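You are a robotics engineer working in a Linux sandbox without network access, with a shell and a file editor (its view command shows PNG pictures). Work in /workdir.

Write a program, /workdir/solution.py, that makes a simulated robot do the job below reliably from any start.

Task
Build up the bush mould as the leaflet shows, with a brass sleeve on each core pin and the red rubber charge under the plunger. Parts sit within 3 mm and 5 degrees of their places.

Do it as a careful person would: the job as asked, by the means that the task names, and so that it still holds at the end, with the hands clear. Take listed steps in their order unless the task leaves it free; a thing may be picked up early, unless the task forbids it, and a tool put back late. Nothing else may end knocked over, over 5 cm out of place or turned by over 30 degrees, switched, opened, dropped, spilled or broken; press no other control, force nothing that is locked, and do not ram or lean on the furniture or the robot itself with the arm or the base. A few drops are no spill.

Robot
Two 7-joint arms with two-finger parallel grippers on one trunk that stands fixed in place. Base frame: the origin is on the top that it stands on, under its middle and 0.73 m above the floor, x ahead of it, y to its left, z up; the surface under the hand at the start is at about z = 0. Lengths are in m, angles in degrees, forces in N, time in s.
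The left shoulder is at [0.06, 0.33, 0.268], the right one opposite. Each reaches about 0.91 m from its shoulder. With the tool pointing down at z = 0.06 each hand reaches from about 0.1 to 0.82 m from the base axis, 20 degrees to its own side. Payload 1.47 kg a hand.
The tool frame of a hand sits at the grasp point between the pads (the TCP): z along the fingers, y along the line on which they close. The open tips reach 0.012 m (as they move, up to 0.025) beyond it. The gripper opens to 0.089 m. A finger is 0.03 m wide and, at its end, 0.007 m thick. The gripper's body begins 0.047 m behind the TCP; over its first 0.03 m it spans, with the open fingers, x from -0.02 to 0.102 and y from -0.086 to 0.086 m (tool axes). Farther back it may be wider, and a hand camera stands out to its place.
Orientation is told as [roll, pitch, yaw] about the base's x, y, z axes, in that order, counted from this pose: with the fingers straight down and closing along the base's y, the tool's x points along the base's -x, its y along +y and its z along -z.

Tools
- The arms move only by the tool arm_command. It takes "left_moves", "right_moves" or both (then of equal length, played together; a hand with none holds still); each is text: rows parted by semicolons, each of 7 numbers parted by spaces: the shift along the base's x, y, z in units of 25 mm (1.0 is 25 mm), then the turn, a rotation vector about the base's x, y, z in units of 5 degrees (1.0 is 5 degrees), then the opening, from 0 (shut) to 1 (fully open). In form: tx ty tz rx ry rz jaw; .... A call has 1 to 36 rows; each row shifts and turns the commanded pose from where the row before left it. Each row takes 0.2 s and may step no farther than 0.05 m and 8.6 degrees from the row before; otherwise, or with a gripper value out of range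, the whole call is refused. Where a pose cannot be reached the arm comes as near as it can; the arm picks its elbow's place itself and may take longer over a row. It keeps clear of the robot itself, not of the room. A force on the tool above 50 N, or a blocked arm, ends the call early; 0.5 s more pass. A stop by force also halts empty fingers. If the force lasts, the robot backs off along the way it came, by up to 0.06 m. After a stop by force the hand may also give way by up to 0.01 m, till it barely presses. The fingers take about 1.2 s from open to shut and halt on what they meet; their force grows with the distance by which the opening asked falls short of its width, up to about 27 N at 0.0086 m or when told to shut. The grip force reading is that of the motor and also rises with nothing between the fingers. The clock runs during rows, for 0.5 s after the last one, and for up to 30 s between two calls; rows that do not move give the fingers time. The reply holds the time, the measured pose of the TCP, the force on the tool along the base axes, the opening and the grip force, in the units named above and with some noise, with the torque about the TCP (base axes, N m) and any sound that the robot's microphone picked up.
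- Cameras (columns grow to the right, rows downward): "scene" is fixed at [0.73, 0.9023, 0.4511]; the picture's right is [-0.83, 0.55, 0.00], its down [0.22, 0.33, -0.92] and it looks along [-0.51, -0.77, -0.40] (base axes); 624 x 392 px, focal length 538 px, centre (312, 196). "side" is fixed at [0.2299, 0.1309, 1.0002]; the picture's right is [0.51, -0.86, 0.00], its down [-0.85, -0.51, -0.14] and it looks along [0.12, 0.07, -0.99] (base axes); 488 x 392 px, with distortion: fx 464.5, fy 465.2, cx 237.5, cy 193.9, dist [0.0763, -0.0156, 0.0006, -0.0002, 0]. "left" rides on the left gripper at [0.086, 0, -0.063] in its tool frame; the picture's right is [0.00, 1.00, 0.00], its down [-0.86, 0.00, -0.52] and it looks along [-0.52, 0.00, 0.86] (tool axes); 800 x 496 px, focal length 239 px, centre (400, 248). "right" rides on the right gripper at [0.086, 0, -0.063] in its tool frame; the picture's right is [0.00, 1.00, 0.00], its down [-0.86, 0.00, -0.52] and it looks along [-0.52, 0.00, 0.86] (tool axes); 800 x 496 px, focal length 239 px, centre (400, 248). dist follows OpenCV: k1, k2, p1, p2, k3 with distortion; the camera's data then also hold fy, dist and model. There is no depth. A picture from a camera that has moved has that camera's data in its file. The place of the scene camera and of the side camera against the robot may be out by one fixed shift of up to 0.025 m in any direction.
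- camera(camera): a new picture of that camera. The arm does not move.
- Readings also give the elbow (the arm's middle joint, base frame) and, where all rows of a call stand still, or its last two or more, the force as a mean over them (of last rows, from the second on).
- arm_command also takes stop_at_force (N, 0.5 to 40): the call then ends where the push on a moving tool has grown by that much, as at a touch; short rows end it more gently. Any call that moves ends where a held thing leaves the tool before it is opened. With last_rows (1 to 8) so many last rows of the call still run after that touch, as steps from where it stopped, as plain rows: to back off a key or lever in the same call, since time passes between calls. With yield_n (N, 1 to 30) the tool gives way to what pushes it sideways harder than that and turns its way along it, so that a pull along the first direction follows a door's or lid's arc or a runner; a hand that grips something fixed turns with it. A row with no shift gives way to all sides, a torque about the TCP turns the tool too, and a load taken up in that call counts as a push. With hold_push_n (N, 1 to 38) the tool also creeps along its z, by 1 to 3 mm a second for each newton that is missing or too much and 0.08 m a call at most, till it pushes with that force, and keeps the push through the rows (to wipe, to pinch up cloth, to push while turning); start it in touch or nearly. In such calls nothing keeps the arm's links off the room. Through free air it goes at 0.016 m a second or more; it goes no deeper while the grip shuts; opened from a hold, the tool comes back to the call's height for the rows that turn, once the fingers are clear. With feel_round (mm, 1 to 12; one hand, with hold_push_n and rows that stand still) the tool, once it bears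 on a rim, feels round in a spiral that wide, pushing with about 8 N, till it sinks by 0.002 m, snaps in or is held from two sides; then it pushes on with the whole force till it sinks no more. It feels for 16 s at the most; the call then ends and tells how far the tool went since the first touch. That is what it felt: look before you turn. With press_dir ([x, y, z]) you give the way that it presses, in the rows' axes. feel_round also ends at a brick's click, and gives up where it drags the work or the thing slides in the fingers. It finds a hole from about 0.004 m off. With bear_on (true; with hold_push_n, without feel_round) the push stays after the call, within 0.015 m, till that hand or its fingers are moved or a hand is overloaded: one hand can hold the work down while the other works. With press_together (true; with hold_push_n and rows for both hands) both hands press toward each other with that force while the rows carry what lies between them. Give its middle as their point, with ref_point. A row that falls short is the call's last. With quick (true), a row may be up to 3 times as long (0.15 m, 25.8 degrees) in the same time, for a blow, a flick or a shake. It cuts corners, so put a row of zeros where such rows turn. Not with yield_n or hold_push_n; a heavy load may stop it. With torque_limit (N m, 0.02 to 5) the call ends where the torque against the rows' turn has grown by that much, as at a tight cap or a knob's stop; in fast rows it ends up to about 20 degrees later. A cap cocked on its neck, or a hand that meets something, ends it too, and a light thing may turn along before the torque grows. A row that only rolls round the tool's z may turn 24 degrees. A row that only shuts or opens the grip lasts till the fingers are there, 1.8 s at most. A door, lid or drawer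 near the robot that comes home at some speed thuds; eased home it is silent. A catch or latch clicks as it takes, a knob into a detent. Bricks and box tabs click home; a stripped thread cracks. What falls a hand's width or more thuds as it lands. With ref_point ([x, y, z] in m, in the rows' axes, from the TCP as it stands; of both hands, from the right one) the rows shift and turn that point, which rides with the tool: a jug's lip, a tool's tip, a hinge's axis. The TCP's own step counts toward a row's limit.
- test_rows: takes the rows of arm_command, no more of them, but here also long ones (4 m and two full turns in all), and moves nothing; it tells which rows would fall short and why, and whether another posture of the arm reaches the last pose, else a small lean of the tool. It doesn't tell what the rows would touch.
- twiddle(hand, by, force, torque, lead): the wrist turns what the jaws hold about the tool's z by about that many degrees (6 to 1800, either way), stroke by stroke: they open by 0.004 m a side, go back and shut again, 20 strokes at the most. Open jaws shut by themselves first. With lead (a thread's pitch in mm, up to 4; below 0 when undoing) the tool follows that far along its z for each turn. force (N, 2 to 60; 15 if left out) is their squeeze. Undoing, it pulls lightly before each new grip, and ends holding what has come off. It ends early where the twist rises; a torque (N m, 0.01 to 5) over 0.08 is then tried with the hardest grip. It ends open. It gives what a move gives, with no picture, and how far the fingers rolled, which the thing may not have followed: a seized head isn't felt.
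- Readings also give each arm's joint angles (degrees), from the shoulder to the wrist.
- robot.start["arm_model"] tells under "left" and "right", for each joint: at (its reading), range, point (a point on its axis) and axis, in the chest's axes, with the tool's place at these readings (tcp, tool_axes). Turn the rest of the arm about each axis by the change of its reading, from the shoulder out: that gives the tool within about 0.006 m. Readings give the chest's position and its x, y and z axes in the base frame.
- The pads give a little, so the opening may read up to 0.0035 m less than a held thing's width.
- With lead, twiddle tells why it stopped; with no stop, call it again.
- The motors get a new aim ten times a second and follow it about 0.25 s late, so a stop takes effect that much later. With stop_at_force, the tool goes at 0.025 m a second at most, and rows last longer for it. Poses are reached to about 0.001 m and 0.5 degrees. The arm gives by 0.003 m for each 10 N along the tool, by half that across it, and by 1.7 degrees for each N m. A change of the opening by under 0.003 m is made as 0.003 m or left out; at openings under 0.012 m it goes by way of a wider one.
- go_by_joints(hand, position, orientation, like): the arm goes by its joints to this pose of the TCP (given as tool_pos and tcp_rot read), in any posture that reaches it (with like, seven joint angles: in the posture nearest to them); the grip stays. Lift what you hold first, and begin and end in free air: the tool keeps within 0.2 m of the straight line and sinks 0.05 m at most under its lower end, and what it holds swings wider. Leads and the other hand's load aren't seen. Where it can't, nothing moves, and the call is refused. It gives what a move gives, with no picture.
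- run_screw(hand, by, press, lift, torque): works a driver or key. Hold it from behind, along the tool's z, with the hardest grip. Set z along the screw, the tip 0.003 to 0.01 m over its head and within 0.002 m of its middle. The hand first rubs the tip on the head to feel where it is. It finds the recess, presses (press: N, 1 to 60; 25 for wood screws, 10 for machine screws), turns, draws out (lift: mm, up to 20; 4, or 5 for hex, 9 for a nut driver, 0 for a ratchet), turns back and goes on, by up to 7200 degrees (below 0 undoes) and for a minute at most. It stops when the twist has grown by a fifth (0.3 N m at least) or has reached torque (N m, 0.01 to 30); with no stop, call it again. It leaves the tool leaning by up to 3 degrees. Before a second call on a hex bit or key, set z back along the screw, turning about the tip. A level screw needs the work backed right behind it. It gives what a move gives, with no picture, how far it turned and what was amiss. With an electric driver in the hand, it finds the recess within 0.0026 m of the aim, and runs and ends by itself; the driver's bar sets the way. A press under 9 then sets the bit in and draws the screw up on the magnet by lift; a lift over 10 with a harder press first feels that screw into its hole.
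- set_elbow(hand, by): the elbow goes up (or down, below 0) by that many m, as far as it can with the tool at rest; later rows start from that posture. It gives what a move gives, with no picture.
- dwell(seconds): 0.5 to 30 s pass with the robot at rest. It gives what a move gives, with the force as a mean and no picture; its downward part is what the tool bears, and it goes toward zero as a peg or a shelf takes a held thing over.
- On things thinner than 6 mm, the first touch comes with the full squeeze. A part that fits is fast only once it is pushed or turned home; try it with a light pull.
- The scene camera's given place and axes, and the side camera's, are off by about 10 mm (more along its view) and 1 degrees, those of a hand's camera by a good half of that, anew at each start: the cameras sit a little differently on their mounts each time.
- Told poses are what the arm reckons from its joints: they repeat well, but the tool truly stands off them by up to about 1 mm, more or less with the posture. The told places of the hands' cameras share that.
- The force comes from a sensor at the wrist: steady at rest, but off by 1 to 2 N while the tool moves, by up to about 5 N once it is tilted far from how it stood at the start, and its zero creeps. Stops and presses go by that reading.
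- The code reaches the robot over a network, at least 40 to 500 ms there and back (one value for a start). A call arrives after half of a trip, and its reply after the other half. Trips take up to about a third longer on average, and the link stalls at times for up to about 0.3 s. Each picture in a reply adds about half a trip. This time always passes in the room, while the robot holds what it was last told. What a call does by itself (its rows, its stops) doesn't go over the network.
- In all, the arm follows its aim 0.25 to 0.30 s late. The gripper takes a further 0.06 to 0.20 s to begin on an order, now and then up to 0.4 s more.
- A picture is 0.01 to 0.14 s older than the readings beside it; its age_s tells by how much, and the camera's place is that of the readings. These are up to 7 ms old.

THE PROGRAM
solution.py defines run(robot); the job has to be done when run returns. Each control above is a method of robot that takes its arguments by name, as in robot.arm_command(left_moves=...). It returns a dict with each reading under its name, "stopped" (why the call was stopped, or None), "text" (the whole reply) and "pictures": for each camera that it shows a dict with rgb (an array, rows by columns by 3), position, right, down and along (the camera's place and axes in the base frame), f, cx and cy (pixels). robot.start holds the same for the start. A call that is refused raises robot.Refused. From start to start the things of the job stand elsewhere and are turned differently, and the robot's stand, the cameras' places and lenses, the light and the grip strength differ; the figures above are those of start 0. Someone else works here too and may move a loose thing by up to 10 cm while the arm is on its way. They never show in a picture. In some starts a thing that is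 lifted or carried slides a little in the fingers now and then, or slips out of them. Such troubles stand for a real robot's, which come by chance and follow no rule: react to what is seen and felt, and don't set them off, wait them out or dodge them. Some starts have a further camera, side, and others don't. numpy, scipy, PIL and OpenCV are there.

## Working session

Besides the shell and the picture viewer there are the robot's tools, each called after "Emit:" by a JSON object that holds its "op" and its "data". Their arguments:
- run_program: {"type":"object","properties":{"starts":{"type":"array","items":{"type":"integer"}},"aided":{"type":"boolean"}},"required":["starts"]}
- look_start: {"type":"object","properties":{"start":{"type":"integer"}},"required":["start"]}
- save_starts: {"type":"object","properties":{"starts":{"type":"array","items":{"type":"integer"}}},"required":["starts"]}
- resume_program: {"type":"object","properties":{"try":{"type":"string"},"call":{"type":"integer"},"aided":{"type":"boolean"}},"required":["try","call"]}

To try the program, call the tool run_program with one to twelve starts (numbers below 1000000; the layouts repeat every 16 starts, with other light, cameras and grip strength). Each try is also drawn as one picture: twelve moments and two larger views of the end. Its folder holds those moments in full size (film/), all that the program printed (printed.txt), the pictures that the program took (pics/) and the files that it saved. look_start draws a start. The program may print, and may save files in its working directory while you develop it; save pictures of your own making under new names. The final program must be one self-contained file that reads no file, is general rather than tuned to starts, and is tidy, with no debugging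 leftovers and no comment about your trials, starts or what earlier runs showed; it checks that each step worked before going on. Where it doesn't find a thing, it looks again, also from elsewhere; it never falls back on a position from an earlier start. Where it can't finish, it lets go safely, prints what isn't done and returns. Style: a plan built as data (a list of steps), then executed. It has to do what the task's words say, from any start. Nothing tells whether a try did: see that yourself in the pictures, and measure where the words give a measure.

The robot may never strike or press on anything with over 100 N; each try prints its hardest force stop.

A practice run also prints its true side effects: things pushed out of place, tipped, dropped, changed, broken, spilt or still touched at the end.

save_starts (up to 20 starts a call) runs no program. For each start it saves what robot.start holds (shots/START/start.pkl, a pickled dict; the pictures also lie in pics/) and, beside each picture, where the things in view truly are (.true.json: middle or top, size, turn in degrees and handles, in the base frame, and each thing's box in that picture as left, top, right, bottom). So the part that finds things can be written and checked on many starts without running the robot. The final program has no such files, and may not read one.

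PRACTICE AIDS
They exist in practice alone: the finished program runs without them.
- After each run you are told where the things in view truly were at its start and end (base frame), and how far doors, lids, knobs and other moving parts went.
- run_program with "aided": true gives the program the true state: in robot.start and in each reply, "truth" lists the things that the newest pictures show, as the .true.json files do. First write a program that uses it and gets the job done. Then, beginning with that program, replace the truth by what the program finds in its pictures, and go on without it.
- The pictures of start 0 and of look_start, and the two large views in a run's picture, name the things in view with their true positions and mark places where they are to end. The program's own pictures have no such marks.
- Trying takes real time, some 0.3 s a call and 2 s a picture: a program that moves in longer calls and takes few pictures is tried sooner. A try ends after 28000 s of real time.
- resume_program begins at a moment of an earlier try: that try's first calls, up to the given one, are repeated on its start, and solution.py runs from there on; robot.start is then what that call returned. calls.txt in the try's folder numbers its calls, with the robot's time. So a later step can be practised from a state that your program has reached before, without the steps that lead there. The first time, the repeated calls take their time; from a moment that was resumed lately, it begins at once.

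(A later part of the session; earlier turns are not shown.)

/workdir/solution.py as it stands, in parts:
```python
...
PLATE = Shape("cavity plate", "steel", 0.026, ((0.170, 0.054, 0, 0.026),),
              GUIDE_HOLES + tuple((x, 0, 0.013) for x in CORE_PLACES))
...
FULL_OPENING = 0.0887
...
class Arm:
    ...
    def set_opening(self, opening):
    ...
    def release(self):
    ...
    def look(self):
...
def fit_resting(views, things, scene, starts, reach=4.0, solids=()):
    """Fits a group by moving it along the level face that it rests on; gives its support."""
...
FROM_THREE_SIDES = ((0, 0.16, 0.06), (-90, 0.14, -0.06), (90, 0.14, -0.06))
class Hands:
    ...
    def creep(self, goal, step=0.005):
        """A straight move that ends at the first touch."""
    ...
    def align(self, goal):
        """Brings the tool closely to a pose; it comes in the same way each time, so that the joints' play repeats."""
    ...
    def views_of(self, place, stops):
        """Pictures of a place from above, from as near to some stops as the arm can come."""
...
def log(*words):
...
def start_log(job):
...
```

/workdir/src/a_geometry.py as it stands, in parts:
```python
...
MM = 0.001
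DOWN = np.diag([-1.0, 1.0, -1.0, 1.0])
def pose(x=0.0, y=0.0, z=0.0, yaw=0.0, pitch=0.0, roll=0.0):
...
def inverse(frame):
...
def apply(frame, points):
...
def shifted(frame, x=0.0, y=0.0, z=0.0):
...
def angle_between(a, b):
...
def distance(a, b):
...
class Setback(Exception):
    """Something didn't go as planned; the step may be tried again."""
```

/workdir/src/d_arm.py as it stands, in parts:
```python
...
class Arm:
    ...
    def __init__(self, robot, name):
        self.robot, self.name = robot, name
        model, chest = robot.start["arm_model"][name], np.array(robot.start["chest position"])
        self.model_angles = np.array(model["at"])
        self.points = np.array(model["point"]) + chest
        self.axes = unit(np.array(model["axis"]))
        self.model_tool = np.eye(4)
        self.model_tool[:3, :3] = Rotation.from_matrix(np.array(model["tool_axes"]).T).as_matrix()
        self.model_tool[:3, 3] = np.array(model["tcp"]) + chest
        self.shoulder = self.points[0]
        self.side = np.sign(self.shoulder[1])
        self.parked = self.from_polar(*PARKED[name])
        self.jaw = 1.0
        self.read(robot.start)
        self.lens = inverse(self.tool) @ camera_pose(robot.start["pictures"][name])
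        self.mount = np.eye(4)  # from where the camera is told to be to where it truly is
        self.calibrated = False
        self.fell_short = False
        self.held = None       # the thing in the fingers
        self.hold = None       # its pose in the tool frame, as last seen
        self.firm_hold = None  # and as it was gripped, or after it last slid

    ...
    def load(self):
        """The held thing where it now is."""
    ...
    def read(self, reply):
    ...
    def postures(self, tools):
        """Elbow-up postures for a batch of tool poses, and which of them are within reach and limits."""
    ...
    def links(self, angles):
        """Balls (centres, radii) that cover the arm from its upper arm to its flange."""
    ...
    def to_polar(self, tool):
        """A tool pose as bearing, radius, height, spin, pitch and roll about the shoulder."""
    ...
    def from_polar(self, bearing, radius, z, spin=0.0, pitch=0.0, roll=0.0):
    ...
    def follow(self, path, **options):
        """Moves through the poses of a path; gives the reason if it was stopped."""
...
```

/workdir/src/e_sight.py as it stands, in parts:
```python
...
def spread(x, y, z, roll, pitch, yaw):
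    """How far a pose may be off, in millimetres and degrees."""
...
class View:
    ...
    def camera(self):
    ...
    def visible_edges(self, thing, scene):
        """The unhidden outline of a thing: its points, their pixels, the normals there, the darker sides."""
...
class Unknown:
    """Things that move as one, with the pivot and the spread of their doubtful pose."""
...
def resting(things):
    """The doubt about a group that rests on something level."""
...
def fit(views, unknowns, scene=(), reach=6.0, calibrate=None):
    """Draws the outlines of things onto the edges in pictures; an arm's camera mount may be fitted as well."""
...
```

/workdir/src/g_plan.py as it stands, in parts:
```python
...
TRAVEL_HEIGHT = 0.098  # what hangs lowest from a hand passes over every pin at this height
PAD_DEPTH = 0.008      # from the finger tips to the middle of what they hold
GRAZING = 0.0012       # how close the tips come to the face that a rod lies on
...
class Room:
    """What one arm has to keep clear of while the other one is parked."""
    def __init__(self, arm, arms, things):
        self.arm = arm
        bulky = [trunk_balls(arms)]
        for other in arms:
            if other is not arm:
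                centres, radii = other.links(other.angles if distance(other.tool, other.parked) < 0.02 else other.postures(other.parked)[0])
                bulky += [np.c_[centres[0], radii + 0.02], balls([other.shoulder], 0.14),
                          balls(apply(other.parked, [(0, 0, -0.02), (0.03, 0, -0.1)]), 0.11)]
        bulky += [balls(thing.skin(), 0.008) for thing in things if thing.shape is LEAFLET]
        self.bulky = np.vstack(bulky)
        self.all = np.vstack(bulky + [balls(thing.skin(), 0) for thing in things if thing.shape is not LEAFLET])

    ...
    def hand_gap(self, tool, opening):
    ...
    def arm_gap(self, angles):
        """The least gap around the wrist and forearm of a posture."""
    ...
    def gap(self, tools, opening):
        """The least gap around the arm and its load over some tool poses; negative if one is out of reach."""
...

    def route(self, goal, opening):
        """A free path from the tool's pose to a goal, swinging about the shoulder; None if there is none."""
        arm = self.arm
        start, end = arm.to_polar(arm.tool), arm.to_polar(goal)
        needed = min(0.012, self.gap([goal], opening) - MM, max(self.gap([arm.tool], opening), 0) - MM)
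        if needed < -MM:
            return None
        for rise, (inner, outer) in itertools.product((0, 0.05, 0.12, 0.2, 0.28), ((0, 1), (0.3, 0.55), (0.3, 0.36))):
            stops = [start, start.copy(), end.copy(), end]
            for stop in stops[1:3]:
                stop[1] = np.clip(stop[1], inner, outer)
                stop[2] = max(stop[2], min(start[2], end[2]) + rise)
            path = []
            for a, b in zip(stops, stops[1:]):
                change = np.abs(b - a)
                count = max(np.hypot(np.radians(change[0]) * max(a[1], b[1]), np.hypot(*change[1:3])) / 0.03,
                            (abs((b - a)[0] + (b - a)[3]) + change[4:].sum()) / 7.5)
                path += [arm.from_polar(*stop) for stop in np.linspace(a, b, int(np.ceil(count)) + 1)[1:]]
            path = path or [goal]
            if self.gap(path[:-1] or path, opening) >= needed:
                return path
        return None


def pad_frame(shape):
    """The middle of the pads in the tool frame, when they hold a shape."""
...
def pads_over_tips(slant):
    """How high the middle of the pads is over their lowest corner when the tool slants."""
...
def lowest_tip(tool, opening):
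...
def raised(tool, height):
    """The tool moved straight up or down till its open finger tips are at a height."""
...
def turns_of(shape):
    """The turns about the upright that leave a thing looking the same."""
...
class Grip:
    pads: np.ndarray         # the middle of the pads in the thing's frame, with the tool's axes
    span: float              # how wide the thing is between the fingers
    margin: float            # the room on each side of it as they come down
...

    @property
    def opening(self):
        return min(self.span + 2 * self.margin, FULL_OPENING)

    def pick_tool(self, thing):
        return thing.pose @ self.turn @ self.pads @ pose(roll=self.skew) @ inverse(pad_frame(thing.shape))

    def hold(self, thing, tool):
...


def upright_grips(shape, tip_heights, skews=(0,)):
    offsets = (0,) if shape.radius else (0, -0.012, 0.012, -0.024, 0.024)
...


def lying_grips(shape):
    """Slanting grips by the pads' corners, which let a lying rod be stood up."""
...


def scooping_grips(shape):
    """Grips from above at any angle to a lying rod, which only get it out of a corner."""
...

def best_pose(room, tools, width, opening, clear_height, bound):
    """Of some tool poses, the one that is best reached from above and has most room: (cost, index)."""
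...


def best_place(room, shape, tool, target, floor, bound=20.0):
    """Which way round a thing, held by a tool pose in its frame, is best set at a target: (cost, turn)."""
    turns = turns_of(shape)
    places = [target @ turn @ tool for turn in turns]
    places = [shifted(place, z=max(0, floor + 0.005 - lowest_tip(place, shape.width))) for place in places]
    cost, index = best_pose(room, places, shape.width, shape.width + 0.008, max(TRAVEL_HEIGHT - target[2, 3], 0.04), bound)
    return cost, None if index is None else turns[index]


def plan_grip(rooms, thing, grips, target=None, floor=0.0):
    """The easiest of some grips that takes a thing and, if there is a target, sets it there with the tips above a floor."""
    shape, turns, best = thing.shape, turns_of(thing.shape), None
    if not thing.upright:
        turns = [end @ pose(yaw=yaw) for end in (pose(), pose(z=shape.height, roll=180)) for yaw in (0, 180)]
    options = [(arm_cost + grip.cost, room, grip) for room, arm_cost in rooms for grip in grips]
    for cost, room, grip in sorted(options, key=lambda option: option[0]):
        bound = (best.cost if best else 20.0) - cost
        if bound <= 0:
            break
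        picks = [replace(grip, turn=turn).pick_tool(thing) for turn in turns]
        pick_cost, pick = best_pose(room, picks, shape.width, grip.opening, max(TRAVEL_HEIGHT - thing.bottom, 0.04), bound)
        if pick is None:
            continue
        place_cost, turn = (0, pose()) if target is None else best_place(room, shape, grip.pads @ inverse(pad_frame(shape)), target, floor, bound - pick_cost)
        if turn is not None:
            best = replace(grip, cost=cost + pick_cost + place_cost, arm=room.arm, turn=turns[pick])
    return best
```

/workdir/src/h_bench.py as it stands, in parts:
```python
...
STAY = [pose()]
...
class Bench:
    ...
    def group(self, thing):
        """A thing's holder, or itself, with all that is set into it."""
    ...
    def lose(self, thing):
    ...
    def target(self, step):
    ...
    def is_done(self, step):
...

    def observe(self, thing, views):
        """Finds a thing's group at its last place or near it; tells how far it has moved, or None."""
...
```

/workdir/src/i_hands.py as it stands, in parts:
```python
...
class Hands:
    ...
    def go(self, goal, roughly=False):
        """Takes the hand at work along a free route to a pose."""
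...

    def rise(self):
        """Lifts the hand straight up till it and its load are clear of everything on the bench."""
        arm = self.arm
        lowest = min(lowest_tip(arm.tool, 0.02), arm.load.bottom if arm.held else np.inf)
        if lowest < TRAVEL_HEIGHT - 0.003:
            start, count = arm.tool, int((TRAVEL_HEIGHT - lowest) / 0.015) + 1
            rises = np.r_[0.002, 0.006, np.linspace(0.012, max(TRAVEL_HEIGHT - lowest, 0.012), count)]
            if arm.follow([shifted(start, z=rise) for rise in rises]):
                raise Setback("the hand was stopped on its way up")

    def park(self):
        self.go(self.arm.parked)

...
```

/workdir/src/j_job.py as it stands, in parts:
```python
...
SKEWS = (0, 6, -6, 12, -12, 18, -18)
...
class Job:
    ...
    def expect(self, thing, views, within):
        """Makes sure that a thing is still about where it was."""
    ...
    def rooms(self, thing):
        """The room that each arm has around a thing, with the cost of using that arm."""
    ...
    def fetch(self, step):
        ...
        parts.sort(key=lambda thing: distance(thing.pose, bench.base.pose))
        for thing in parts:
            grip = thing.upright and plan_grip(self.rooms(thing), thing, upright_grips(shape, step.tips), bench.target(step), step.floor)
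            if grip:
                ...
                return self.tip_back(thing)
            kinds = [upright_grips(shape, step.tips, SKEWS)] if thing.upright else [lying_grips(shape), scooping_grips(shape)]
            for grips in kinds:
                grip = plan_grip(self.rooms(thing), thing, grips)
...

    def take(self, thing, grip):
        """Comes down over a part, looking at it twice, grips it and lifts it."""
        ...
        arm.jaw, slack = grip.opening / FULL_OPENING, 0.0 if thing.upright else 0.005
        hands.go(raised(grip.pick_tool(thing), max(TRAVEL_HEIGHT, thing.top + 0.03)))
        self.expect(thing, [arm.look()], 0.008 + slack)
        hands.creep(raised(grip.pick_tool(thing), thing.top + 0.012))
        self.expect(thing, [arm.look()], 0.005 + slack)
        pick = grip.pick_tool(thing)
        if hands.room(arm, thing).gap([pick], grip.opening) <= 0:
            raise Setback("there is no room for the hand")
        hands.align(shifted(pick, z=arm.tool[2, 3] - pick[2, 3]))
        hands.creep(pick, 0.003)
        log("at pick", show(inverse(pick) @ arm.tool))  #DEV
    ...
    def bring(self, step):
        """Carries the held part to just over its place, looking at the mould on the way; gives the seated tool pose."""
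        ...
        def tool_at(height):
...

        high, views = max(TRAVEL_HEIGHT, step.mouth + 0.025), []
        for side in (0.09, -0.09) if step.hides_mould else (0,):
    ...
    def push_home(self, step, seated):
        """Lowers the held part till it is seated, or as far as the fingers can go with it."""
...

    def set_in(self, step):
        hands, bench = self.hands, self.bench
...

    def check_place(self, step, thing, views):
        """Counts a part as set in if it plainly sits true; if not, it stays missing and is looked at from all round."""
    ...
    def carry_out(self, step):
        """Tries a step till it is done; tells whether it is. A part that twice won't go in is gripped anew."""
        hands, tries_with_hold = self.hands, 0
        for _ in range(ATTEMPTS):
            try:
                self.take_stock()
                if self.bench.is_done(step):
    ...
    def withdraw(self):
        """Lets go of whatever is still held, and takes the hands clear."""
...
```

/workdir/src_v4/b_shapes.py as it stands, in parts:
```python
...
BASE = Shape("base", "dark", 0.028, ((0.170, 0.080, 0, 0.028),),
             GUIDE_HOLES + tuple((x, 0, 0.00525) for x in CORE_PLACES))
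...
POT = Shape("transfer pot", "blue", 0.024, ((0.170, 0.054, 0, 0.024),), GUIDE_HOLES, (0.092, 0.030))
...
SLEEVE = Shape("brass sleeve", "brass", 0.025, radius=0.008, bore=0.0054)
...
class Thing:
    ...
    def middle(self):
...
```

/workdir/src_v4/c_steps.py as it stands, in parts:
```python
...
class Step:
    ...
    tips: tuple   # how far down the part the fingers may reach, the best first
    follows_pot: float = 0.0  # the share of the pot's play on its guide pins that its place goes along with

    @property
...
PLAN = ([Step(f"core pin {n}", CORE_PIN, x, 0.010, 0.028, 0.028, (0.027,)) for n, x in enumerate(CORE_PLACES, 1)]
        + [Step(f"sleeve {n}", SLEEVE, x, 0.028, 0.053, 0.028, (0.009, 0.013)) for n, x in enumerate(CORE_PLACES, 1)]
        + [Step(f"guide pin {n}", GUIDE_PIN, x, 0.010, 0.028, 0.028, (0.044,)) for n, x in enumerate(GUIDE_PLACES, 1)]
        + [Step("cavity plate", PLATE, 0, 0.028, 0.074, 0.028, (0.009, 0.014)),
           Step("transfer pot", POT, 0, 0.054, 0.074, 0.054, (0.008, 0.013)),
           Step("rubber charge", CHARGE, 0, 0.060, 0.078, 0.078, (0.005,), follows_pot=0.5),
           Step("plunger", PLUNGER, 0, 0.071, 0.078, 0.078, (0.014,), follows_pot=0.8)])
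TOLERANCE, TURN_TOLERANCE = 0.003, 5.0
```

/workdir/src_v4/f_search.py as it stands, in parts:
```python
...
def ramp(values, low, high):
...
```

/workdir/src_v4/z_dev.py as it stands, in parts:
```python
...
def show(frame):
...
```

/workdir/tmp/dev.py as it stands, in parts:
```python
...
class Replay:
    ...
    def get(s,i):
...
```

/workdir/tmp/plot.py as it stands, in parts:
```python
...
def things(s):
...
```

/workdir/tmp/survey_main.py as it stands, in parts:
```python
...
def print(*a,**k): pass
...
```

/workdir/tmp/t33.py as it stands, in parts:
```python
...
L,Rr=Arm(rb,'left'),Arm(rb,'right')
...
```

View /workdir/tmp/a.png

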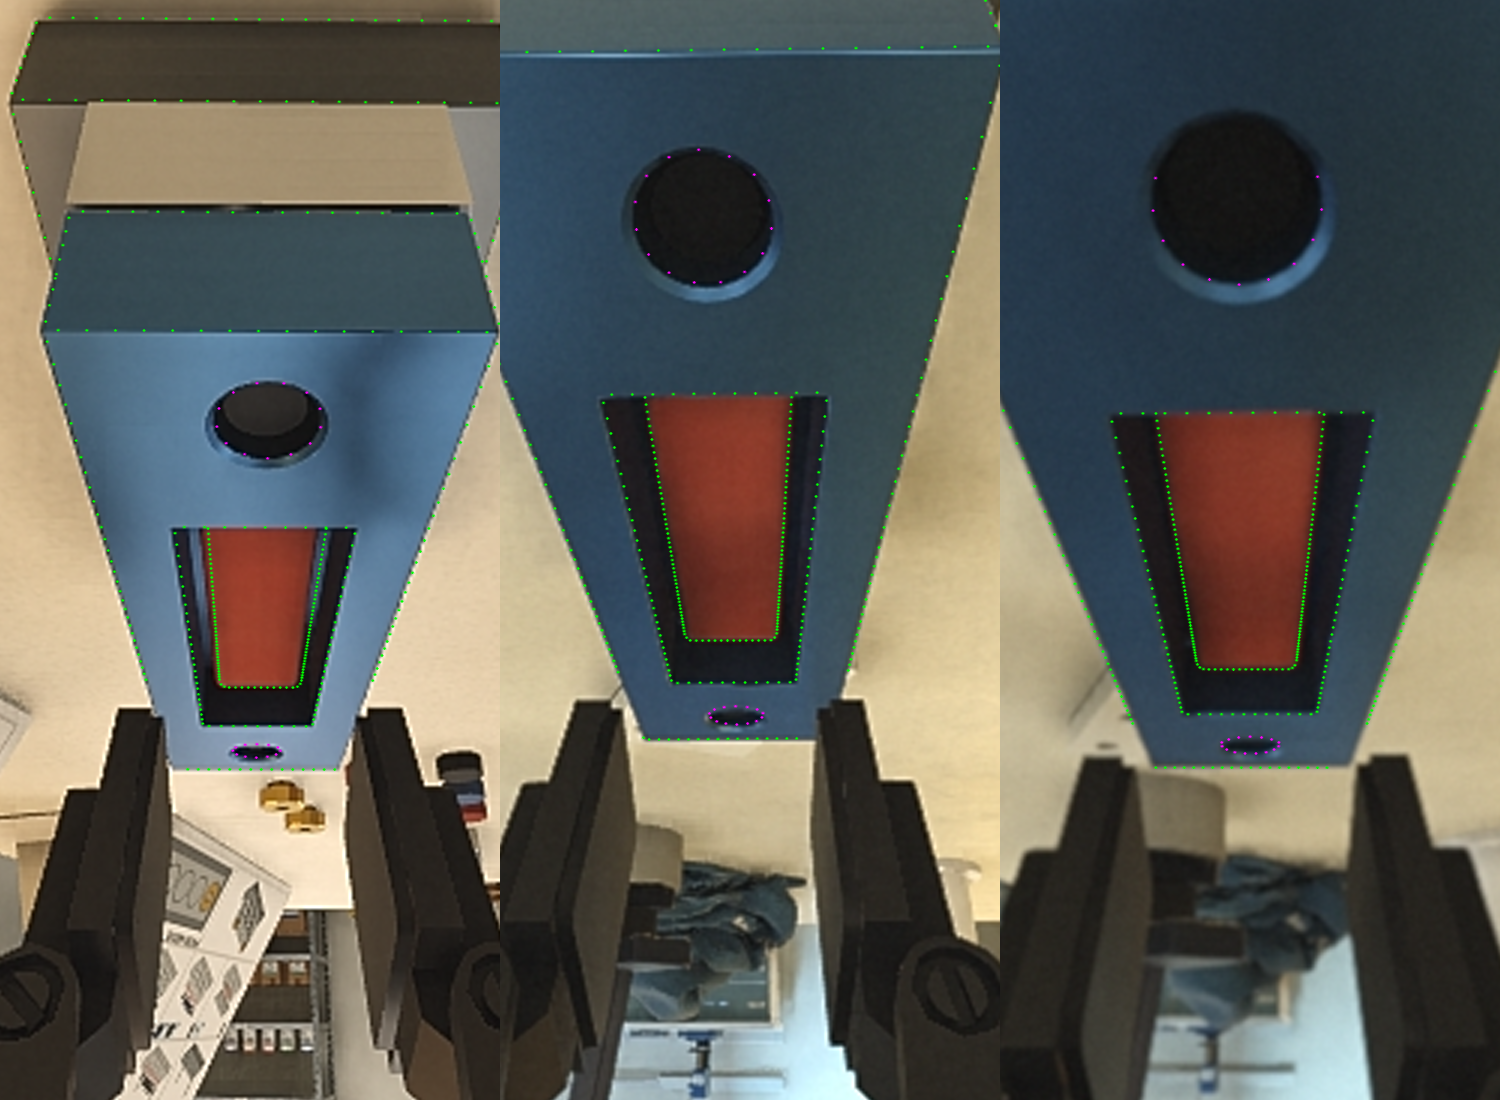

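Emit:
{"op": "save_starts", "data": {"starts": [48,49,50,51,52,53,54,55,56,57,58,59,60,61,62,63,32,41,46,37]}}

```text
shots/48: start.pkl, pics/000_scene.true.json, pics/000_right.true.json, pics/000_left.true.json, pics/000_side.true.json
shots/49: start.pkl, pics/000_scene.true.json, pics/000_right.true.json, pics/000_left.true.json, pics/000_side.true.json
shots/50: start.pkl, pics/000_scene.true.json, pics/000_right.true.json, pics/000_left.true.json, pics/000_side.true.json
shots/51: start.pkl, pics/000_scene.true.json, pics/000_right.true.json, pics/000_left.true.json, pics/000_side.true.json
shots/52: start.pkl, pics/000_scene.true.json, pics/000_right.true.json, pics/000_left.true.json, pics/000_side.true.json
shots/53: start.pkl, pics/000_scene.true.json, pics/000_right.true.json, pics/000_left.true.json, pics/000_side.true.json
shots/54: start.pkl, pics/000_scene.true.json, pics/000_right.true.json, pics/000_left.true.json, pics/000_side.true.json
shots/55: start.pkl, pics/000_scene.true.json, pics/000_right.true.json, pics/000_left.true.json, pics/000_side.true.json
shots/56: start.pkl, pics/000_scene.true.json, pics/000_right.true.json, pics/000_left.true.json, pics/000_side.true.json
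shots/57: start.pkl, pics/000_scene.true.json, pics/000_right.true.json, pics/000_left.true.json, pics/000_side.true.json
shots/58: start.pkl, pics/000_scene.true.json, pics/000_right.true.json, pics/000_left.true.json, pics/000_side.true.json
shots/59: start.pkl, pics/000_scene.true.json, pics/000_right.true.json, pics/000_left.true.json, pics/000_side.true.json
shots/60: start.pkl, pics/000_scene.true.json, pics/000_right.true.json, pics/000_left.true.json, pics/000_side.true.json
shots/61: start.pkl, pics/000_scene.true.json, pics/000_right.true.json, pics/000_left.true.json, pics/000_side.true.json
shots/62: start.pkl, pics/000_scene.true.json, pics/000_right.true.json, pics/000_left.true.json, pics/000_side.true.json
shots/63: start.pkl, pics/000_scene.true.json, pics/000_right.true.json, pics/000_left.true.json, pics/000_side.true.json
shots/32: start.pkl, pics/000_scene.true.json, pics/000_right.true.json, pics/000_left.true.json, pics/000_side.true.json
shots/41: start.pkl, pics/000_scene.true.json, pics/000_right.true.json, pics/000_left.true.json, pics/000_side.true.json
shots/46: start.pkl, pics/000_scene.true.json, pics/000_right.true.json, pics/000_left.true.json, pics/000_side.true.json
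shots/37: start.pkl, pics/000_scene.true.json, pics/000_right.true.json, pics/000_left.true.json, pics/000_side.true.json
```

```bash
cd /workdir && awk '/done: sleeve 2/{f=1} f' runs/014_start32/log.txt | head -12 | cut -c1-170; cat tmp/plot.py | head -20; du -sh shots; df -h . | tail -1
```

```text
==== done: sleeve 2
grip left 4.86 (0.0 0.0 21.8 | 0.0 -21.0 0.0) 0.016 0.03 0
SETBACK there is no free route
grip left 4.86 (0.0 0.0 21.8 | 0.0 -21.0 0.0) 0.016 0.03 0
SETBACK there is no free route
grip left 4.86 (0.0 0.0 21.8 | 0.0 -21.0 0.0) 0.016 0.03 0
SETBACK there is no free route
grip left 4.86 (0.0 0.0 21.8 | 0.0 -21.0 0.0) 0.016 0.03 0
SETBACK there is no free route
grip left 4.86 (0.0 0.0 21.8 | 0.0 -21.0 0.0) 0.016 0.03 0
SETBACK there is no free route
grip left 4.86 (0.0 0.0 21.8 | 0.0 -21.0 0.0) 0.016 0.03 0
import json,pickle,glob,cv2,numpy as np
def things(s):
    seen={}
    for f in glob.glob(f'shots/{s}/pics/*.true.json'):
        for t in json.load(open(f))['things']:
            seen[(t['name'],tuple(t['centre']))]=t
    return list(seen.values())
if __name__=='__main__':
  col={'mould base':(40,40,40),'cavity plate':(160,160,160),'transfer pot':(200,80,0),'rubber charge':(0,0,220),'mould plunger':(0,160,0),'mould leaflet':(200,0,200),'pin block':(0,200,200),'brass sleeve':(0,140,255)}
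  S=450
  W=np.full((4*S,4*S+200,3),255,np.uint8)
  for s in range(16):
    im=np.full((S,S+50,3),255,np.uint8)
    P=lambda x,y:(int((0.72-y)*400),int((0.95-x)*400))
    for g in np.arange(-0.5,1,0.1):
        cv2.line(im,P(g,-1),P(g,1),(235,235,235));cv2.line(im,P(-1,g),P(1,g),(235,235,235))
    for y in (.33,-.33,0): cv2.circle(im,P(.06 if y else 0,y),26 if y else 18,(0,0,0))
    d=pickle.load(open(f'shots/{s}/start.pkl','rb'))
    for h in('left','right'): cv2.drawMarker(im,P(*d[h+'_tool_pos'][:2]),(0,0,0))
    for t in things(s):
190M	shots
/dev/vda        252G  4.3G   77G   6% /
```

```bash
cd /workdir && ls shots | tr '\n' ' '; cat > tmp/t45.py <<'E'
import sys;sys.path.insert(0,'/workdir/tmp')
from plot import things
for s in (0,32,48,9,41,57,14,46,62):
    T=things(s);print(s,sorted((t['name'][-6:],round(t['centre'][0],3),round(t['centre'][1],3)) for t in T if t['name'] in('brass sleeve','mould base','pin block','rubber charge')))
E
python tmp/t45.py
```

```text
0 1 10 11 12 13 14 15 2 3 32 37 4 41 46 48 49 5 50 51 52 53 54 55 56 57 58 59 6 60 61 62 63 7 8 9 0 [(' block', 0.262, 0.015), ('charge', 0.485, 0.152), ('d base', 0.283, 0.317), ('sleeve', 0.104, 0.004), ('sleeve', 0.299, 0.124), ('sleeve', 0.433, 0.223)]
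32 [(' block', 0.262, 0.015), ('charge', 0.485, 0.152), ('d base', 0.283, 0.317), ('sleeve', 0.104, 0.004), ('sleeve', 0.299, 0.124), ('sleeve', 0.433, 0.223)]
48 [(' block', 0.262, 0.015), ('charge', 0.485, 0.152), ('d base', 0.283, 0.317), ('sleeve', 0.104, 0.004), ('sleeve', 0.299, 0.124), ('sleeve', 0.433, 0.223)]
9 [(' block', 0.326, 0.139), ('charge', 0.195, 0.305), ('d base', 0.494, 0.26), ('sleeve', 0.176, 0.037), ('sleeve', 0.33, 0.292), ('sleeve', 0.436, 0.33)]
41 [(' block', 0.326, 0.139), ('charge', 0.195, 0.305), ('d base', 0.494, 0.26), ('sleeve', 0.176, 0.037), ('sleeve', 0.33, 0.292), ('sleeve', 0.436, 0.33)]
57 [(' block', 0.326, 0.139), ('charge', 0.195, 0.305), ('d base', 0.494, 0.26), ('sleeve', 0.176, 0.037), ('sleeve', 0.33, 0.292), ('sleeve', 0.436, 0.33)]
14 [(' block', 0.253, 0.05), ('charge', 0.163, 0.255), ('d base', 0.375, 0.206), ('sleeve', 0.196, 0.175), ('sleeve', 0.255, 0.35), ('sleeve', 0.371, -0.01)]
46 [('charge', 0.163, 0.255), ('d base', 0.375, 0.206), ('sleeve', 0.196, 0.175), ('sleeve', 0.255, 0.35), ('sleeve', 0.371, -0.01)]
62 [('charge', 0.163, 0.255), ('d base', 0.375, 0.206), ('sleeve', 0.196, 0.175), ('sleeve', 0.255, 0.35), ('sleeve', 0.371, -0.01)]
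```

```bash
cd /workdir && cat > tmp/t46.py <<'E'
exec(open("/workdir/tmp/t33.py").read().rsplit("if __name__",1)[0])
R=Replay('014_start32');v,sc,_=R.get(len(R.meta)-1)
L.tool=shifted(v.tool,z=.03);Rr.tool=Rr.parked;Rr.angles=Rr.postures(Rr.parked)[0][0]
tt=min((t for t in sc if t.shape is SLEEVE),key=lambda t:t.middle[0]);print(tt.middle)
room=Room(L,(L,Rr),[t for t in sc if t is not tt]);full=Room(L,(L,Rr),sc)
b=next(t for t in sc if t.shape is BASE)
g=plan_grip([(room,0)],tt,upright_grips(SLEEVE,(.009,.013)),b.pose@pose(.034,0,.028),.028)
goal=raised(g.pick_tool(tt),TRAVEL_HEIGHT);print(show(goal@DOWN),L.to_polar(goal),L.to_polar(L.tool),L.postures(goal))
print(full.gap([goal],g.opening),full.gap([L.tool],g.opening),full.hand_gap(goal,g.opening),full.arm_gap(L.postures(goal)[0][0]))
for z in np.arange(0,.3,.03):
    t=shifted(goal,z=z);print(round(z,2),'%.4f %.4f'%(full.hand_gap(t,g.opening),full.arm_gap(L.postures(t)[0][0])),L.postures(t)[1])
a,e=L.to_polar(L.tool),L.to_polar(goal)
for s in np.linspace(0,1,15):
    t=L.from_polar(*(a+s*(e-a)));p,ok=L.postures(t);print(round(s,2),'%.4f %.4f'%(full.hand_gap(t,g.opening),full.arm_gap(p[0])),ok,p[0].round())
E
python tmp/t46.py
```

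```text
[0.102 0.004 0.013]
(107.9 3.5 127.0 | 180.0 -21.0 0.0) [-81.666   0.33    0.127  81.666  21.      0.   ] [-3.584  0.225  0.135 39.969  6.981 -0.076] (array([[ 70.346, -12.581,   0.   , 148.465,  24.62 ,  54.102,  54.031]]), array([ True]))
-0.0006661529543915204 0.03 -0.0006661529543915204 0.10723948943345213
0.0 -0.0007 0.1072 [ True]
0.03 0.0184 0.1122 [ True]
0.06 0.0300 0.1122 [ True]
0.09 0.0300 0.1122 [ True]
0.12 0.0300 0.1122 [ True]
0.15 0.0300 0.1122 [ True]
0.18 0.0300 0.1122 [ True]
0.21 0.0300 0.1122 [ True]
0.24 0.0300 0.1122 [ True]
0.27 0.0300 0.1122 [ True]
0.0 0.0300 0.0892 [ True] [ -0. -41.   0. 166.   5.  60.  34.]
0.07 0.0300 0.0914 [ True] [  5. -38.   0. 165.   6.  59.  35.]
0.14 0.0300 0.0903 [ True] [ 10. -35.   0. 163.   7.  59.  37.]
0.21 0.0300 0.0959 [ True] [ 15. -32.   0. 162.   8.  58.  39.]
0.29 0.0300 0.0982 [ True] [ 20. -30.   0. 160.   9.  58.  40.]
0.36 0.0300 0.0893 [ True] [ 25. -28.   0. 159.  11.  57.  42.]
0.43 0.0300 0.0844 [ True] [ 30. -25.   0. 157.  12.  57.  43.]
0.5 0.0300 0.0867 [ True] [ 35. -23.   0. 156.  13.  57.  45.]
0.57 0.0300 0.0860 [ True] [ 40. -22.   0. 155.  15.  56.  46.]
0.64 0.0300 0.0902 [ True] [ 45. -20.   0. 153.  16.  56.  47.]
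0.71 0.0300 0.0943 [ True] [ 50. -18.   0. 152.  18.  56.  49.]
0.79 0.0300 0.0980 [ True] [ 55. -17.   0. 151.  19.  55.  50.]
0.86 0.0300 0.1015 [ True] [ 60. -15.   0. 150.  21.  55.  52.]
0.93 0.0268 0.1047 [ True] [ 65. -14.   0. 149.  23.  55.  53.]
1.0 -0.0007 0.1072 [ True] [ 70. -13.   0. 148.  25.  54.  54.]
```

```bash
cd /workdir && cat > tmp/ed.py <<'E'
def sub(path, old, new, n=1):
    path='/workdir/src/'+path
    s=open(path).read()
    assert s.count(old)==n, (path, old, s.count(old))
    open(path,'w').write(s.replace(old,new))
def between(path, start, end, new):
    path='/workdir/src/'+path
    s=open(path).read()
    assert s.count(start)==1,(start,s.count(start))
    i=s.index(start);j=s.index(end,i+1) if end else len(s)
    open(path,'w').write(s[:i]+new+s[j:])
E
python - <<'E'
import sys;sys.path.insert(0,'/workdir/tmp')
from ed import *
sub('d_arm.py','''        self.fell_short = False
''','''        self.fell_short = False
        self.tried = []        # tool poses that were aimed at in this step; a retry prefers others
''')
sub('g_plan.py','''    def route(self, goal, opening):''','''    def way_up(self, tool, opening, height, upright=UPRIGHT_RISE):
        """Poses that lead up by a height, and the hand's least gap; where it is tight they back out along the tool."""
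        rises, ways = np.linspace(0, height, int(height / 0.015) + 2)[1:], []
        for drift in (np.zeros(2), tool[:2, 2] / min(tool[2, 2], -0.7)):
            way = [shifted(tool, *drift * max(rise - upright, 0), rise) for rise in rises]
            ways.append((way, min(self.hand_gap(stop, opening) for stop in way)))
            if ways[-1][1] > min(0.005, self.hand_gap(tool, opening) - MM):
                break
        return max(ways, key=lambda way: way[1])

    def route(self, goal, opening):''')
sub('g_plan.py','''PAD_DEPTH = 0.008 ''','''UPRIGHT_RISE = 0.032   # so far up a hand always goes straight, to get off pins and out of holes
PAD_DEPTH = 0.008 ''')
between('g_plan.py','def upright_grips(','def lying_grips(','''def bearing_offset(shape, tips, lean):
    """How far aside of their middle leaning pads bear on a flat part."""
    pad = apply(pose(z=tips + pads_over_tips(lean), pitch=lean), np.mgrid[-15:16, 0:1, -8:30].reshape(3, -1).T * MM)
    return 0.0 if shape.radius else pad[pad[:, 2] < shape.height, 0].mean()


def upright_grips(shape, tip_heights, centred=False, skews=(0,)):
    """Grips from above on a standing part, with the pads bearing on its middle or beside it."""
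    offsets = (0,) if shape.radius or centred else (0, -0.012, 0.012, -0.024, 0.024)
    grips = []
    for (rank, tips), lean in itertools.product(enumerate(tip_heights), (0, 7, -7, 14, -14, 21, -21, 28, -28)):
        pads = pose(-bearing_offset(shape, tips, lean), 0, tips + pads_over_tips(lean), pitch=lean) @ DOWN
        for offset, margin, skew in itertools.product(offsets, (0.007, 0.0035), skews):
            cost = 0.8 * rank + (lean / 16) ** 2 + (offset / 0.014) ** 2 + 0.6 * (margin < 0.005) + (skew / 9) ** 2
            if not (skew and (offset or rank or margin < 0.005)):
                grips.append(Grip(shifted(pads, offset), shape.width, margin, cost, skew))
    return grips


''')
between('g_plan.py','def best_pose(','def best_place(','''def best_pose(room, tools, width, opening, clear_height, bound, upright=np.inf):
    """Of some tool poses, the one that is best reached from above and has most room: (cost, index)."""
    above = [shifted(tool, z=clear_height) for tool in tools]
    postures, reached = room.arm.postures(tools + above)
    elbow, wrist = postures[:len(tools), 3], postures[:len(tools), 6]
    strain = 0.4 * (wrist / 180) ** 2 + 0.5 * ramp(elbow, 55, 36) + 0.5 * ramp(elbow, 172, 179)
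    for tried in room.arm.tried:
        strain += [float(distance(tool, tried) < 0.015 and angle_between(tool, tried) < 20) for tool in tools]
    best = bound, None
    for index in sorted(np.flatnonzero(reached.reshape(2, -1).all(0)), key=lambda index: strain[index]):
        tool = tools[index]
        if strain[index] >= best[0]:
            break
        gap = min(room.hand_gap(tool, opening), room.hand_gap(tool, width) + MM)
        if gap > MM and lowest_tip(tool, width) > 0:
            gap = min(gap, room.arm_gap(postures[index]), room.arm_gap(postures[len(tools) + index]),
                      room.way_up(tool, opening, clear_height, upright)[1])
            cost = strain[index] + 4 * ramp(gap, 0.008, 0) ** 2
            if gap > MM and cost < best[0]:
                best = cost, index
    return best


''')
between('g_plan.py','def best_place(',None,'''def best_place(room, shape, tool, target, floor, bound=20.0):
    """Which way round a thing, held by a tool pose in its frame, is best set at a target: (cost, turn)."""
    turns, clear_height = turns_of(shape), max(TRAVEL_HEIGHT - target[2, 3], 0.04)
    places = [target @ turn @ tool for turn in turns]
    places = [shifted(place, z=max(0, floor + 0.005 - lowest_tip(place, shape.width))) for place in places]
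    cost, index = best_pose(room, places, shape.width, shape.width + 0.008, clear_height, bound)
    return cost, None if index is None else turns[index]


def plan_grip(rooms, thing, grips, target=None, floor=0.0):
    """The easiest of some grips that takes a thing and, if there is a target, sets it there above a floor."""
    shape, turns, best = thing.shape, turns_of(thing.shape), None
    clear_height = max(TRAVEL_HEIGHT - thing.bottom, 0.04)
    if not thing.upright:
        turns = [end @ pose(yaw=yaw) for end in (pose(), pose(z=shape.height, roll=180)) for yaw in (0, 180)]
    options = [(arm_cost + grip.cost, room, grip) for room, arm_cost in rooms for grip in grips]
    for cost, room, grip in sorted(options, key=lambda option: option[0]):
        bound = (best.cost if best else 20.0) - cost
        if bound <= 0:
            break
        picks = [replace(grip, turn=turn).pick_tool(thing) for turn in turns]
        pick_cost, pick = best_pose(room, picks, shape.width, grip.opening, clear_height, bound, UPRIGHT_RISE)
        place_cost, turn = 0.0, pose()
        if pick is not None and target is not None:
            tool = grip.pads @ inverse(pad_frame(shape))
            place_cost, turn = best_place(room, shape, tool, target, floor, bound - pick_cost)
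        if pick is not None and turn is not None:
            best = replace(grip, cost=cost + pick_cost + place_cost, arm=room.arm, turn=turns[pick])
    return best


''')
sub('g_plan.py','''                centres, radii = other.links(other.angles if distance(other.tool, other.parked) < 0.02 else other.postures(other.parked)[0])
''','''                there = distance(other.tool, other.parked) < 0.02
                centres, radii = other.links(other.angles if there else other.postures(other.parked)[0])
''')
between('i_hands.py','    def rise(self):','    def park(self):','''    def rise(self):
        """Lifts the hand till it and its load are clear of everything on the bench."""
        arm = self.arm
        height = TRAVEL_HEIGHT - min(lowest_tip(arm.tool, 0.02), arm.load.bottom if arm.held else np.inf)
        if height > 0.003:
            way = self.room(arm).way_up(arm.tool, arm.opening, max(height, 0.012))[0]
            if arm.follow([shifted(arm.tool, z=0.002), shifted(arm.tool, z=0.006)] + way):
                raise Setback("the hand was stopped on its way up")

''')
sub('j_job.py','''        hands.go(raised(grip.pick_tool(thing), max(TRAVEL_HEIGHT, thing.top + 0.03)))
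''','''        pick = grip.pick_tool(thing)
        arm.tried.append(pick)
        height = max(TRAVEL_HEIGHT, thing.top + 0.03) - lowest_tip(pick, 0.02)
        hands.go(hands.room(arm, thing).way_up(pick, grip.opening, height)[0][-1])
''')
between('j_job.py','''        for thing in parts:
            grip = thing.upright and''','''        for thing in parts:
            if not (thing.upright or''','''        grips = upright_grips(shape, step.tips, step.drops_in)
        for thing in parts:
            grip = thing.upright and plan_grip(self.rooms(thing), thing, grips, bench.target(step), step.floor)
            if grip:
                return self.take(thing, grip)
''')
sub('j_job.py','''            kinds = [upright_grips(shape, step.tips, SKEWS)] if thing.upright else [lying_grips(shape), scooping_grips(shape)]
''','''            kinds = ([upright_grips(shape, step.tips, skews=SKEWS)] if thing.upright else
                     [lying_grips(shape), scooping_grips(shape)])
''')
sub('j_job.py','''        high, views = max(''','''        arm.tried.append(tool_at(max(step.seat, step.floor - step.tips[0])))
        high, views = max(''')
sub('j_job.py','''        hands, tries_with_hold = self.hands, 0
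''','''        hands, tries_with_hold = self.hands, 0
        for arm in hands.arms:
            arm.tried.clear()
''')
sub('c_steps.py','''    @property
    def hides_mould(self):''','''    @property
    def drops_in(self):
        """Whether the part falls the last bit, because the fingers can't go down with it."""
        return self.seat + self.tips[0] < self.floor

    @property
    def hides_mould(self):''')
E
python tmp/t46.py | head -3; cat > tmp/t47.py <<'E'
# how well is the pot's offset measured from the pictures taken later on?
exec(open('/workdir/tmp/dev.py').read())
for d in sorted(glob.glob('/workdir/runs/014_*'))[1:]:
    R=Replay(d.split('/')[-1])
    out=[]
    for i,m in enumerate(R.meta):
        placed=[n for n,p,h,hd in m['scene'] if h=='base']
        if 'transfer pot' in placed and 'plunger' not in placed and not any(hd for *_,hd in m['scene']):
            v,sc,h=R.get(i);b=next(t for t in sc if t.shape is BASE);pot=next(t for t in sc if t.shape is POT)
            if np.linalg.norm(v.camera[:3,3]-b.middle)<0.3 and len(v.visible_edges(b,sc)[0])>40:
                fit([v],[resting([b]),Unknown([pot],pot.pose,spread(3,3,.2,.1,.1,2))],sc,3.0)
                o=inverse(b.pose)@pot.pose;T={t['name']:t for t in m['truth']}
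                out.append(((b.pose[:2,:2]@o[:2,3])*1000).round(1).tolist())
                if 'mould base' in T and 'transfer pot' in T: tr=((np.array(T['transfer pot']['centre'])-T['mould base']['centre'])[:2]*1000).round().tolist()
    print(d[-7:],tr,out[:5])
E
python tmp/t47.py
```

```text
[0.102 0.004 0.013]
(107.9 3.5 127.0 | 180.0 -21.0 0.0) [-81.666   0.33    0.127  81.666  21.      0.   ] [-3.584  0.225  0.135 39.969  6.981 -0.076] (array([[ 70.346, -12.581,   0.   , 148.465,  24.62 ,  54.102,  54.031]]), array([ True]))
-0.0006661529543915204 0.03 -0.0006661529543915204 0.10723948943345213
start33 [1.0, -1.0] [[0.1, -1.0], [-1.5, -0.0], [0.1, -1.1]]
start35 [1.0, -2.0] [[0.3, -1.9], [0.5, -1.2], [-1.2, -0.8], [0.8, -2.0]]
start37 [0.0, 2.0] [[-1.1, 1.0], [-1.0, 1.0], [-0.1, 1.7], [-0.3, 2.1], [-0.7, 2.2]]
start39 [-2.0, 0.0] [[-0.8, 0.2], [-1.0, 0.5]]
start40 [0.0, 1.0] [[0.2, 1.6], [-0.4, 0.6]]
start41 [1.0, 0.0] [[-0.4, 0.4]]
start42 [1.0, 0.0] [[0.5, 0.3], [0.4, 0.3], [2.5, -1.0], [0.9, 0.8]]
start43 [-1.0, 0.0] [[-1.0, -0.3], [-0.7, -0.6], [-0.1, -0.9], [-1.0, 0.1], [-1.0, 0.1]]
start44 [-2.0, 0.0] [[1.3, 0.1], [0.6, -0.2]]
start46 [1.0, 0.0] [[-1.3, -1.3], [-2.7, -1.7], [1.5, -0.0], [2.2, 2.0], [2.4, 0.1]]
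start47 [1.0, 2.0] [[0.6, 1.3], [0.8, 1.6], [0.6, 1.6]]
```

```bash
cd /workdir && python - <<'E'
import sys;sys.path.insert(0,'/workdir/tmp')
from ed import *
sub('c_steps.py','''    follows_pot: float = 0.0  # the share of the pot's play on its guide pins that its place goes along with
''','''    centred: bool = False     # whether it is brought to the middle of its play on the guide pins
    follows_pot: float = 0.0  # the share of the pot's play that its place goes along with
''')
sub('c_steps.py','''0.054, (0.008, 0.013)),''','''0.054, (0.008, 0.013), centred=True),''')
sub('c_steps.py','''TOLERANCE, TURN_TOLERANCE = 0.003, 5.0
''','''TOLERANCE, TURN_TOLERANCE = 0.003, 5.0
SNUG = 0.0008  # near enough to the middle of its play
''')
sub('h_bench.py','''    def observe(self, thing, views):''','''    def play(self, step, thing, views):
        """Measures the base and the plates on it each by itself; gives how far one of them is off its place."""
        plates = [other for other in self.group(self.base) if other.shape in (PLATE, POT)]
        for things in [[other for other in self.group(self.base) if other not in plates]] + [[plate] for plate in plates]:
            fit_resting(views, things, self.scene, STAY, 3.0)
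        log("play", *[show(inverse(self.base.pose) @ plate.pose) for plate in plates], (thing.pose - self.target(step))[:2, 3].round(4))  #DEV
        return (thing.pose - self.target(step))[:2, 3]

    def observe(self, thing, views):''')
between('j_job.py','    def set_in(self, step):','    def check_place(','''    def let_go(self, step):
        """Leaves the held part in its place and checks it there; gives the tool pose that held it."""
        hands, bench = self.hands, self.bench
        arm, thing, gripped = hands.arm, hands.arm.held, hands.arm.tool
        if not step.hides_mould:
            self.expect(bench.base, [arm.look()], 0.003)
        log("before release", show(inverse(bench.target(step)) @ arm.load.pose))  #DEV
        arm.release()
        thing.pose = bench.target(step)
        bench.lose(thing)
        hands.creep(raised(arm.tool, max(thing.top, step.floor) + 0.025))
        self.check_place(step, thing, [arm.look()])
        return gripped

    def shift(self, thing, gripped, by):
        """Takes a seated part again as it was held before, and moves it aside just over its seat."""
        hands, arm = self.hands, self.hands.arm
        hands.go(raised(gripped, thing.top + 0.025))
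        self.expect(thing, [arm.look()], 0.003)
        hands.creep(gripped)
        arm.set_opening(0)
        thing.holder, arm.held = None, thing
        hands.align(shifted(gripped, *by, 0.002))

    def set_in(self, step):
        """Sets the held part in its place and, where the step asks for it, in the middle of its play."""
        thing, seated = self.hands.arm.held, self.bring(step)
        for shifts_left in (2, 1, 0):
            self.push_home(step, seated)
            seated = self.let_go(step)
            if not (step.centred and thing.holder):
                return
            off = self.bench.play(step, thing, self.hands.views_of(thing.middle, FROM_THREE_SIDES))
            if np.linalg.norm(off) < SNUG or not shifts_left:
                return
            self.shift(thing, seated, -off)

''')
E
cat > tmp/resume.py <<'E'
# usage: resume.py RUN "log text" [steps]   -> appends a state-restoring run() to the dev build; prints the call number
import sys,pickle,re,base64,glob,subprocess,numpy as np
run,text=sys.argv[1:3];count=int(sys.argv[3]) if len(sys.argv)>3 else 99
d=glob.glob(f'/workdir/runs/*{run}')[-1];L=open(d+'/log.txt').read().splitlines()
k=next(i for i,l in enumerate(L) if text in l)
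t=[float(m.group(1)) for l in L[:k] if (m:=re.match(r' +([\d.]+) [lr] ',l))][-1]
last={m.group(1):1 for l in L[:k] if (m:=re.match(r' +[\d.]+ ([lr]) ',l))};who=[m.group(1) for l in L[:k] if (m:=re.match(r' +[\d.]+ ([lr]) ',l))][-1]
vi=next(int(l.split()[1]) for l in L[k:] if l.startswith('    view')) if any(l.startswith('    view') for l in L[k:]) else -1
M=pickle.load(open(d+'/views.pkl','rb'));m=M[vi]
call=[int(l.split()[0]) for l in open(d+'/calls.txt') if l[0].isdigit() and float(l.split()[1])<=t+0.06 and 'camera' not in l][-1]
st=pickle.load(open('/workdir/shots/0/start.pkl','rb'))
for p in st['pictures'].values(): p.pop('rgb')
st={k:v for k,v in st.items() if k not in('text','truth')}
state=dict(start=st,scene=m['scene'],who=who,arms={x['arm']:(x['mount'],x['lens']) for x in M[:vi%len(M)+1]})
subprocess.run('/workdir/build.sh')
open('/workdir/solution.py','a').write(f'''

def real_run(robot):
    import base64, types
    S = pickle.loads(base64.b64decode({base64.b64encode(pickle.dumps(state))!r}))
    fake = types.SimpleNamespace(**{{n: getattr(robot, n) for n in ("arm_command", "camera", "go_by_joints", "set_elbow", "dwell", "Refused")}}, start=S["start"])
    job = Job(fake); start_log(job); bench = job.bench
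    free = list(bench.things)
    for name, frame, holder, held in S["scene"]:
        thing = next(t for t in free if t.shape.name == name); free.remove(thing)
        thing.pose, thing.holder = frame, {{"base": bench.base, "pin block": bench.block, None: None}}[holder]
    for thing in free: thing.holder = None
    bench.missing = free
    grid = np.mgrid[0.2:0.6:0.02, -0.05:0.45:0.02].reshape(2, -1).T
    bench.spots = np.c_[grid, np.full(len(grid), 0.2)]
    for arm in job.hands.arms:
        arm.read(robot.start); arm.jaw = arm.opening / FULL_OPENING
        if arm.name in S["arms"]:
            (arm.mount, arm.lens), arm.calibrated = S["arms"][arm.name], True
        if arm.name[0] == S["who"]: job.hands.arm = arm
    if "HOOK" in globals(): HOOK(job)
    for step in [step for step in PLAN if not bench.is_done(step)][:{count}]:
        if not job.carry_out(step): print("FAILED", step.title); break
        log("==== done:", step.title)
    job.withdraw()
''')
print('try',d.split('/')[-1],'call',call,'time',t)
E
python tmp/resume.py 014_start39 "done: cavity plate"
```

```text
1981 solution.py
try 014_start39 call 243 time 432.4
```

Emit:
{"op": "resume_program", "data": {"try": "014_start39", "call": 243, "aided": true}}

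```text
start 39: the program ran to its end; ended at 1286 s after 270 calls; force stops 0; side effects: none; picture: runs/016_start39/film.png
truly, at the start (base frame, m): mould base middle [0.509, -0.027, 0.014], turned 99.0 degrees; core pin middle [0.407, -0.043, 0.026], turned 93.0 degrees; core pin middle [0.365, -0.046, 0.026], turned 93.0 degrees; core pin middle [0.323, -0.048, 0.026], turned 93.0 degrees; guide pin middle [0.396, -0.09, 0.036], turned 93.0 degrees; guide pin middle [0.34, -0.093, 0.036], turned 93.0 degrees; brass sleeve middle [0.633, -0.1, 0.013], turned 68.0 degrees; brass sleeve middle [0.328, 0.083, 0.013], turned -50.0 degrees; brass sleeve middle [0.429, 0.116, 0.013], turned 17.0 degrees; cavity plate middle [0.73, 0.029, 0.013], turned -174.0 degrees; transfer pot middle [0.771, -0.065, 0.012], turned 179.0 degrees; rubber charge middle [0.582, 0.237, 0.006], turned -157.0 degrees; mould plunger middle [0.665, 0.13, 0.014], turned 30.0 degrees; mould leaflet middle [0.64, -0.27, 0.133], turned 178.0 degrees; pin block middle [0.366, -0.069, 0.009], turned -177.0 degrees
truly, at the end (base frame, m): mould base middle [0.509, -0.027, 0.014], turned 99.0 degrees; core pin middle [0.514, -0.061, 0.032], turned 133.0 degrees; core pin middle [0.508, -0.027, 0.032], turned 89.0 degrees; core pin middle [0.503, 0.006, 0.032], turned 91.0 degrees; guide pin middle [0.519, -0.096, 0.042], turned 88.0 degrees; guide pin middle [0.498, 0.04, 0.042], turned 88.0 degrees; brass sleeve middle [0.513, -0.061, 0.041], turned 17.0 degrees; brass sleeve middle [0.503, 0.006, 0.041], turned -92.0 degrees; brass sleeve middle [0.508, -0.028, 0.041], turned -35.0 degrees; cavity plate middle [0.508, -0.027, 0.041], turned 99.0 degrees; transfer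 pot middle [0.508, -0.029, 0.066], turned 99.0 degrees; rubber charge middle [0.507, -0.029, 0.065], turned 99.0 degrees; mould plunger middle [0.508, -0.029, 0.084], turned -81.0 degrees
transfer pot: the transfer pot isn't where it was
transfer pot: the transfer pot isn't where it was
transfer pot: the transfer pot isn't where it was
transfer pot: the transfer pot isn't where it was
```

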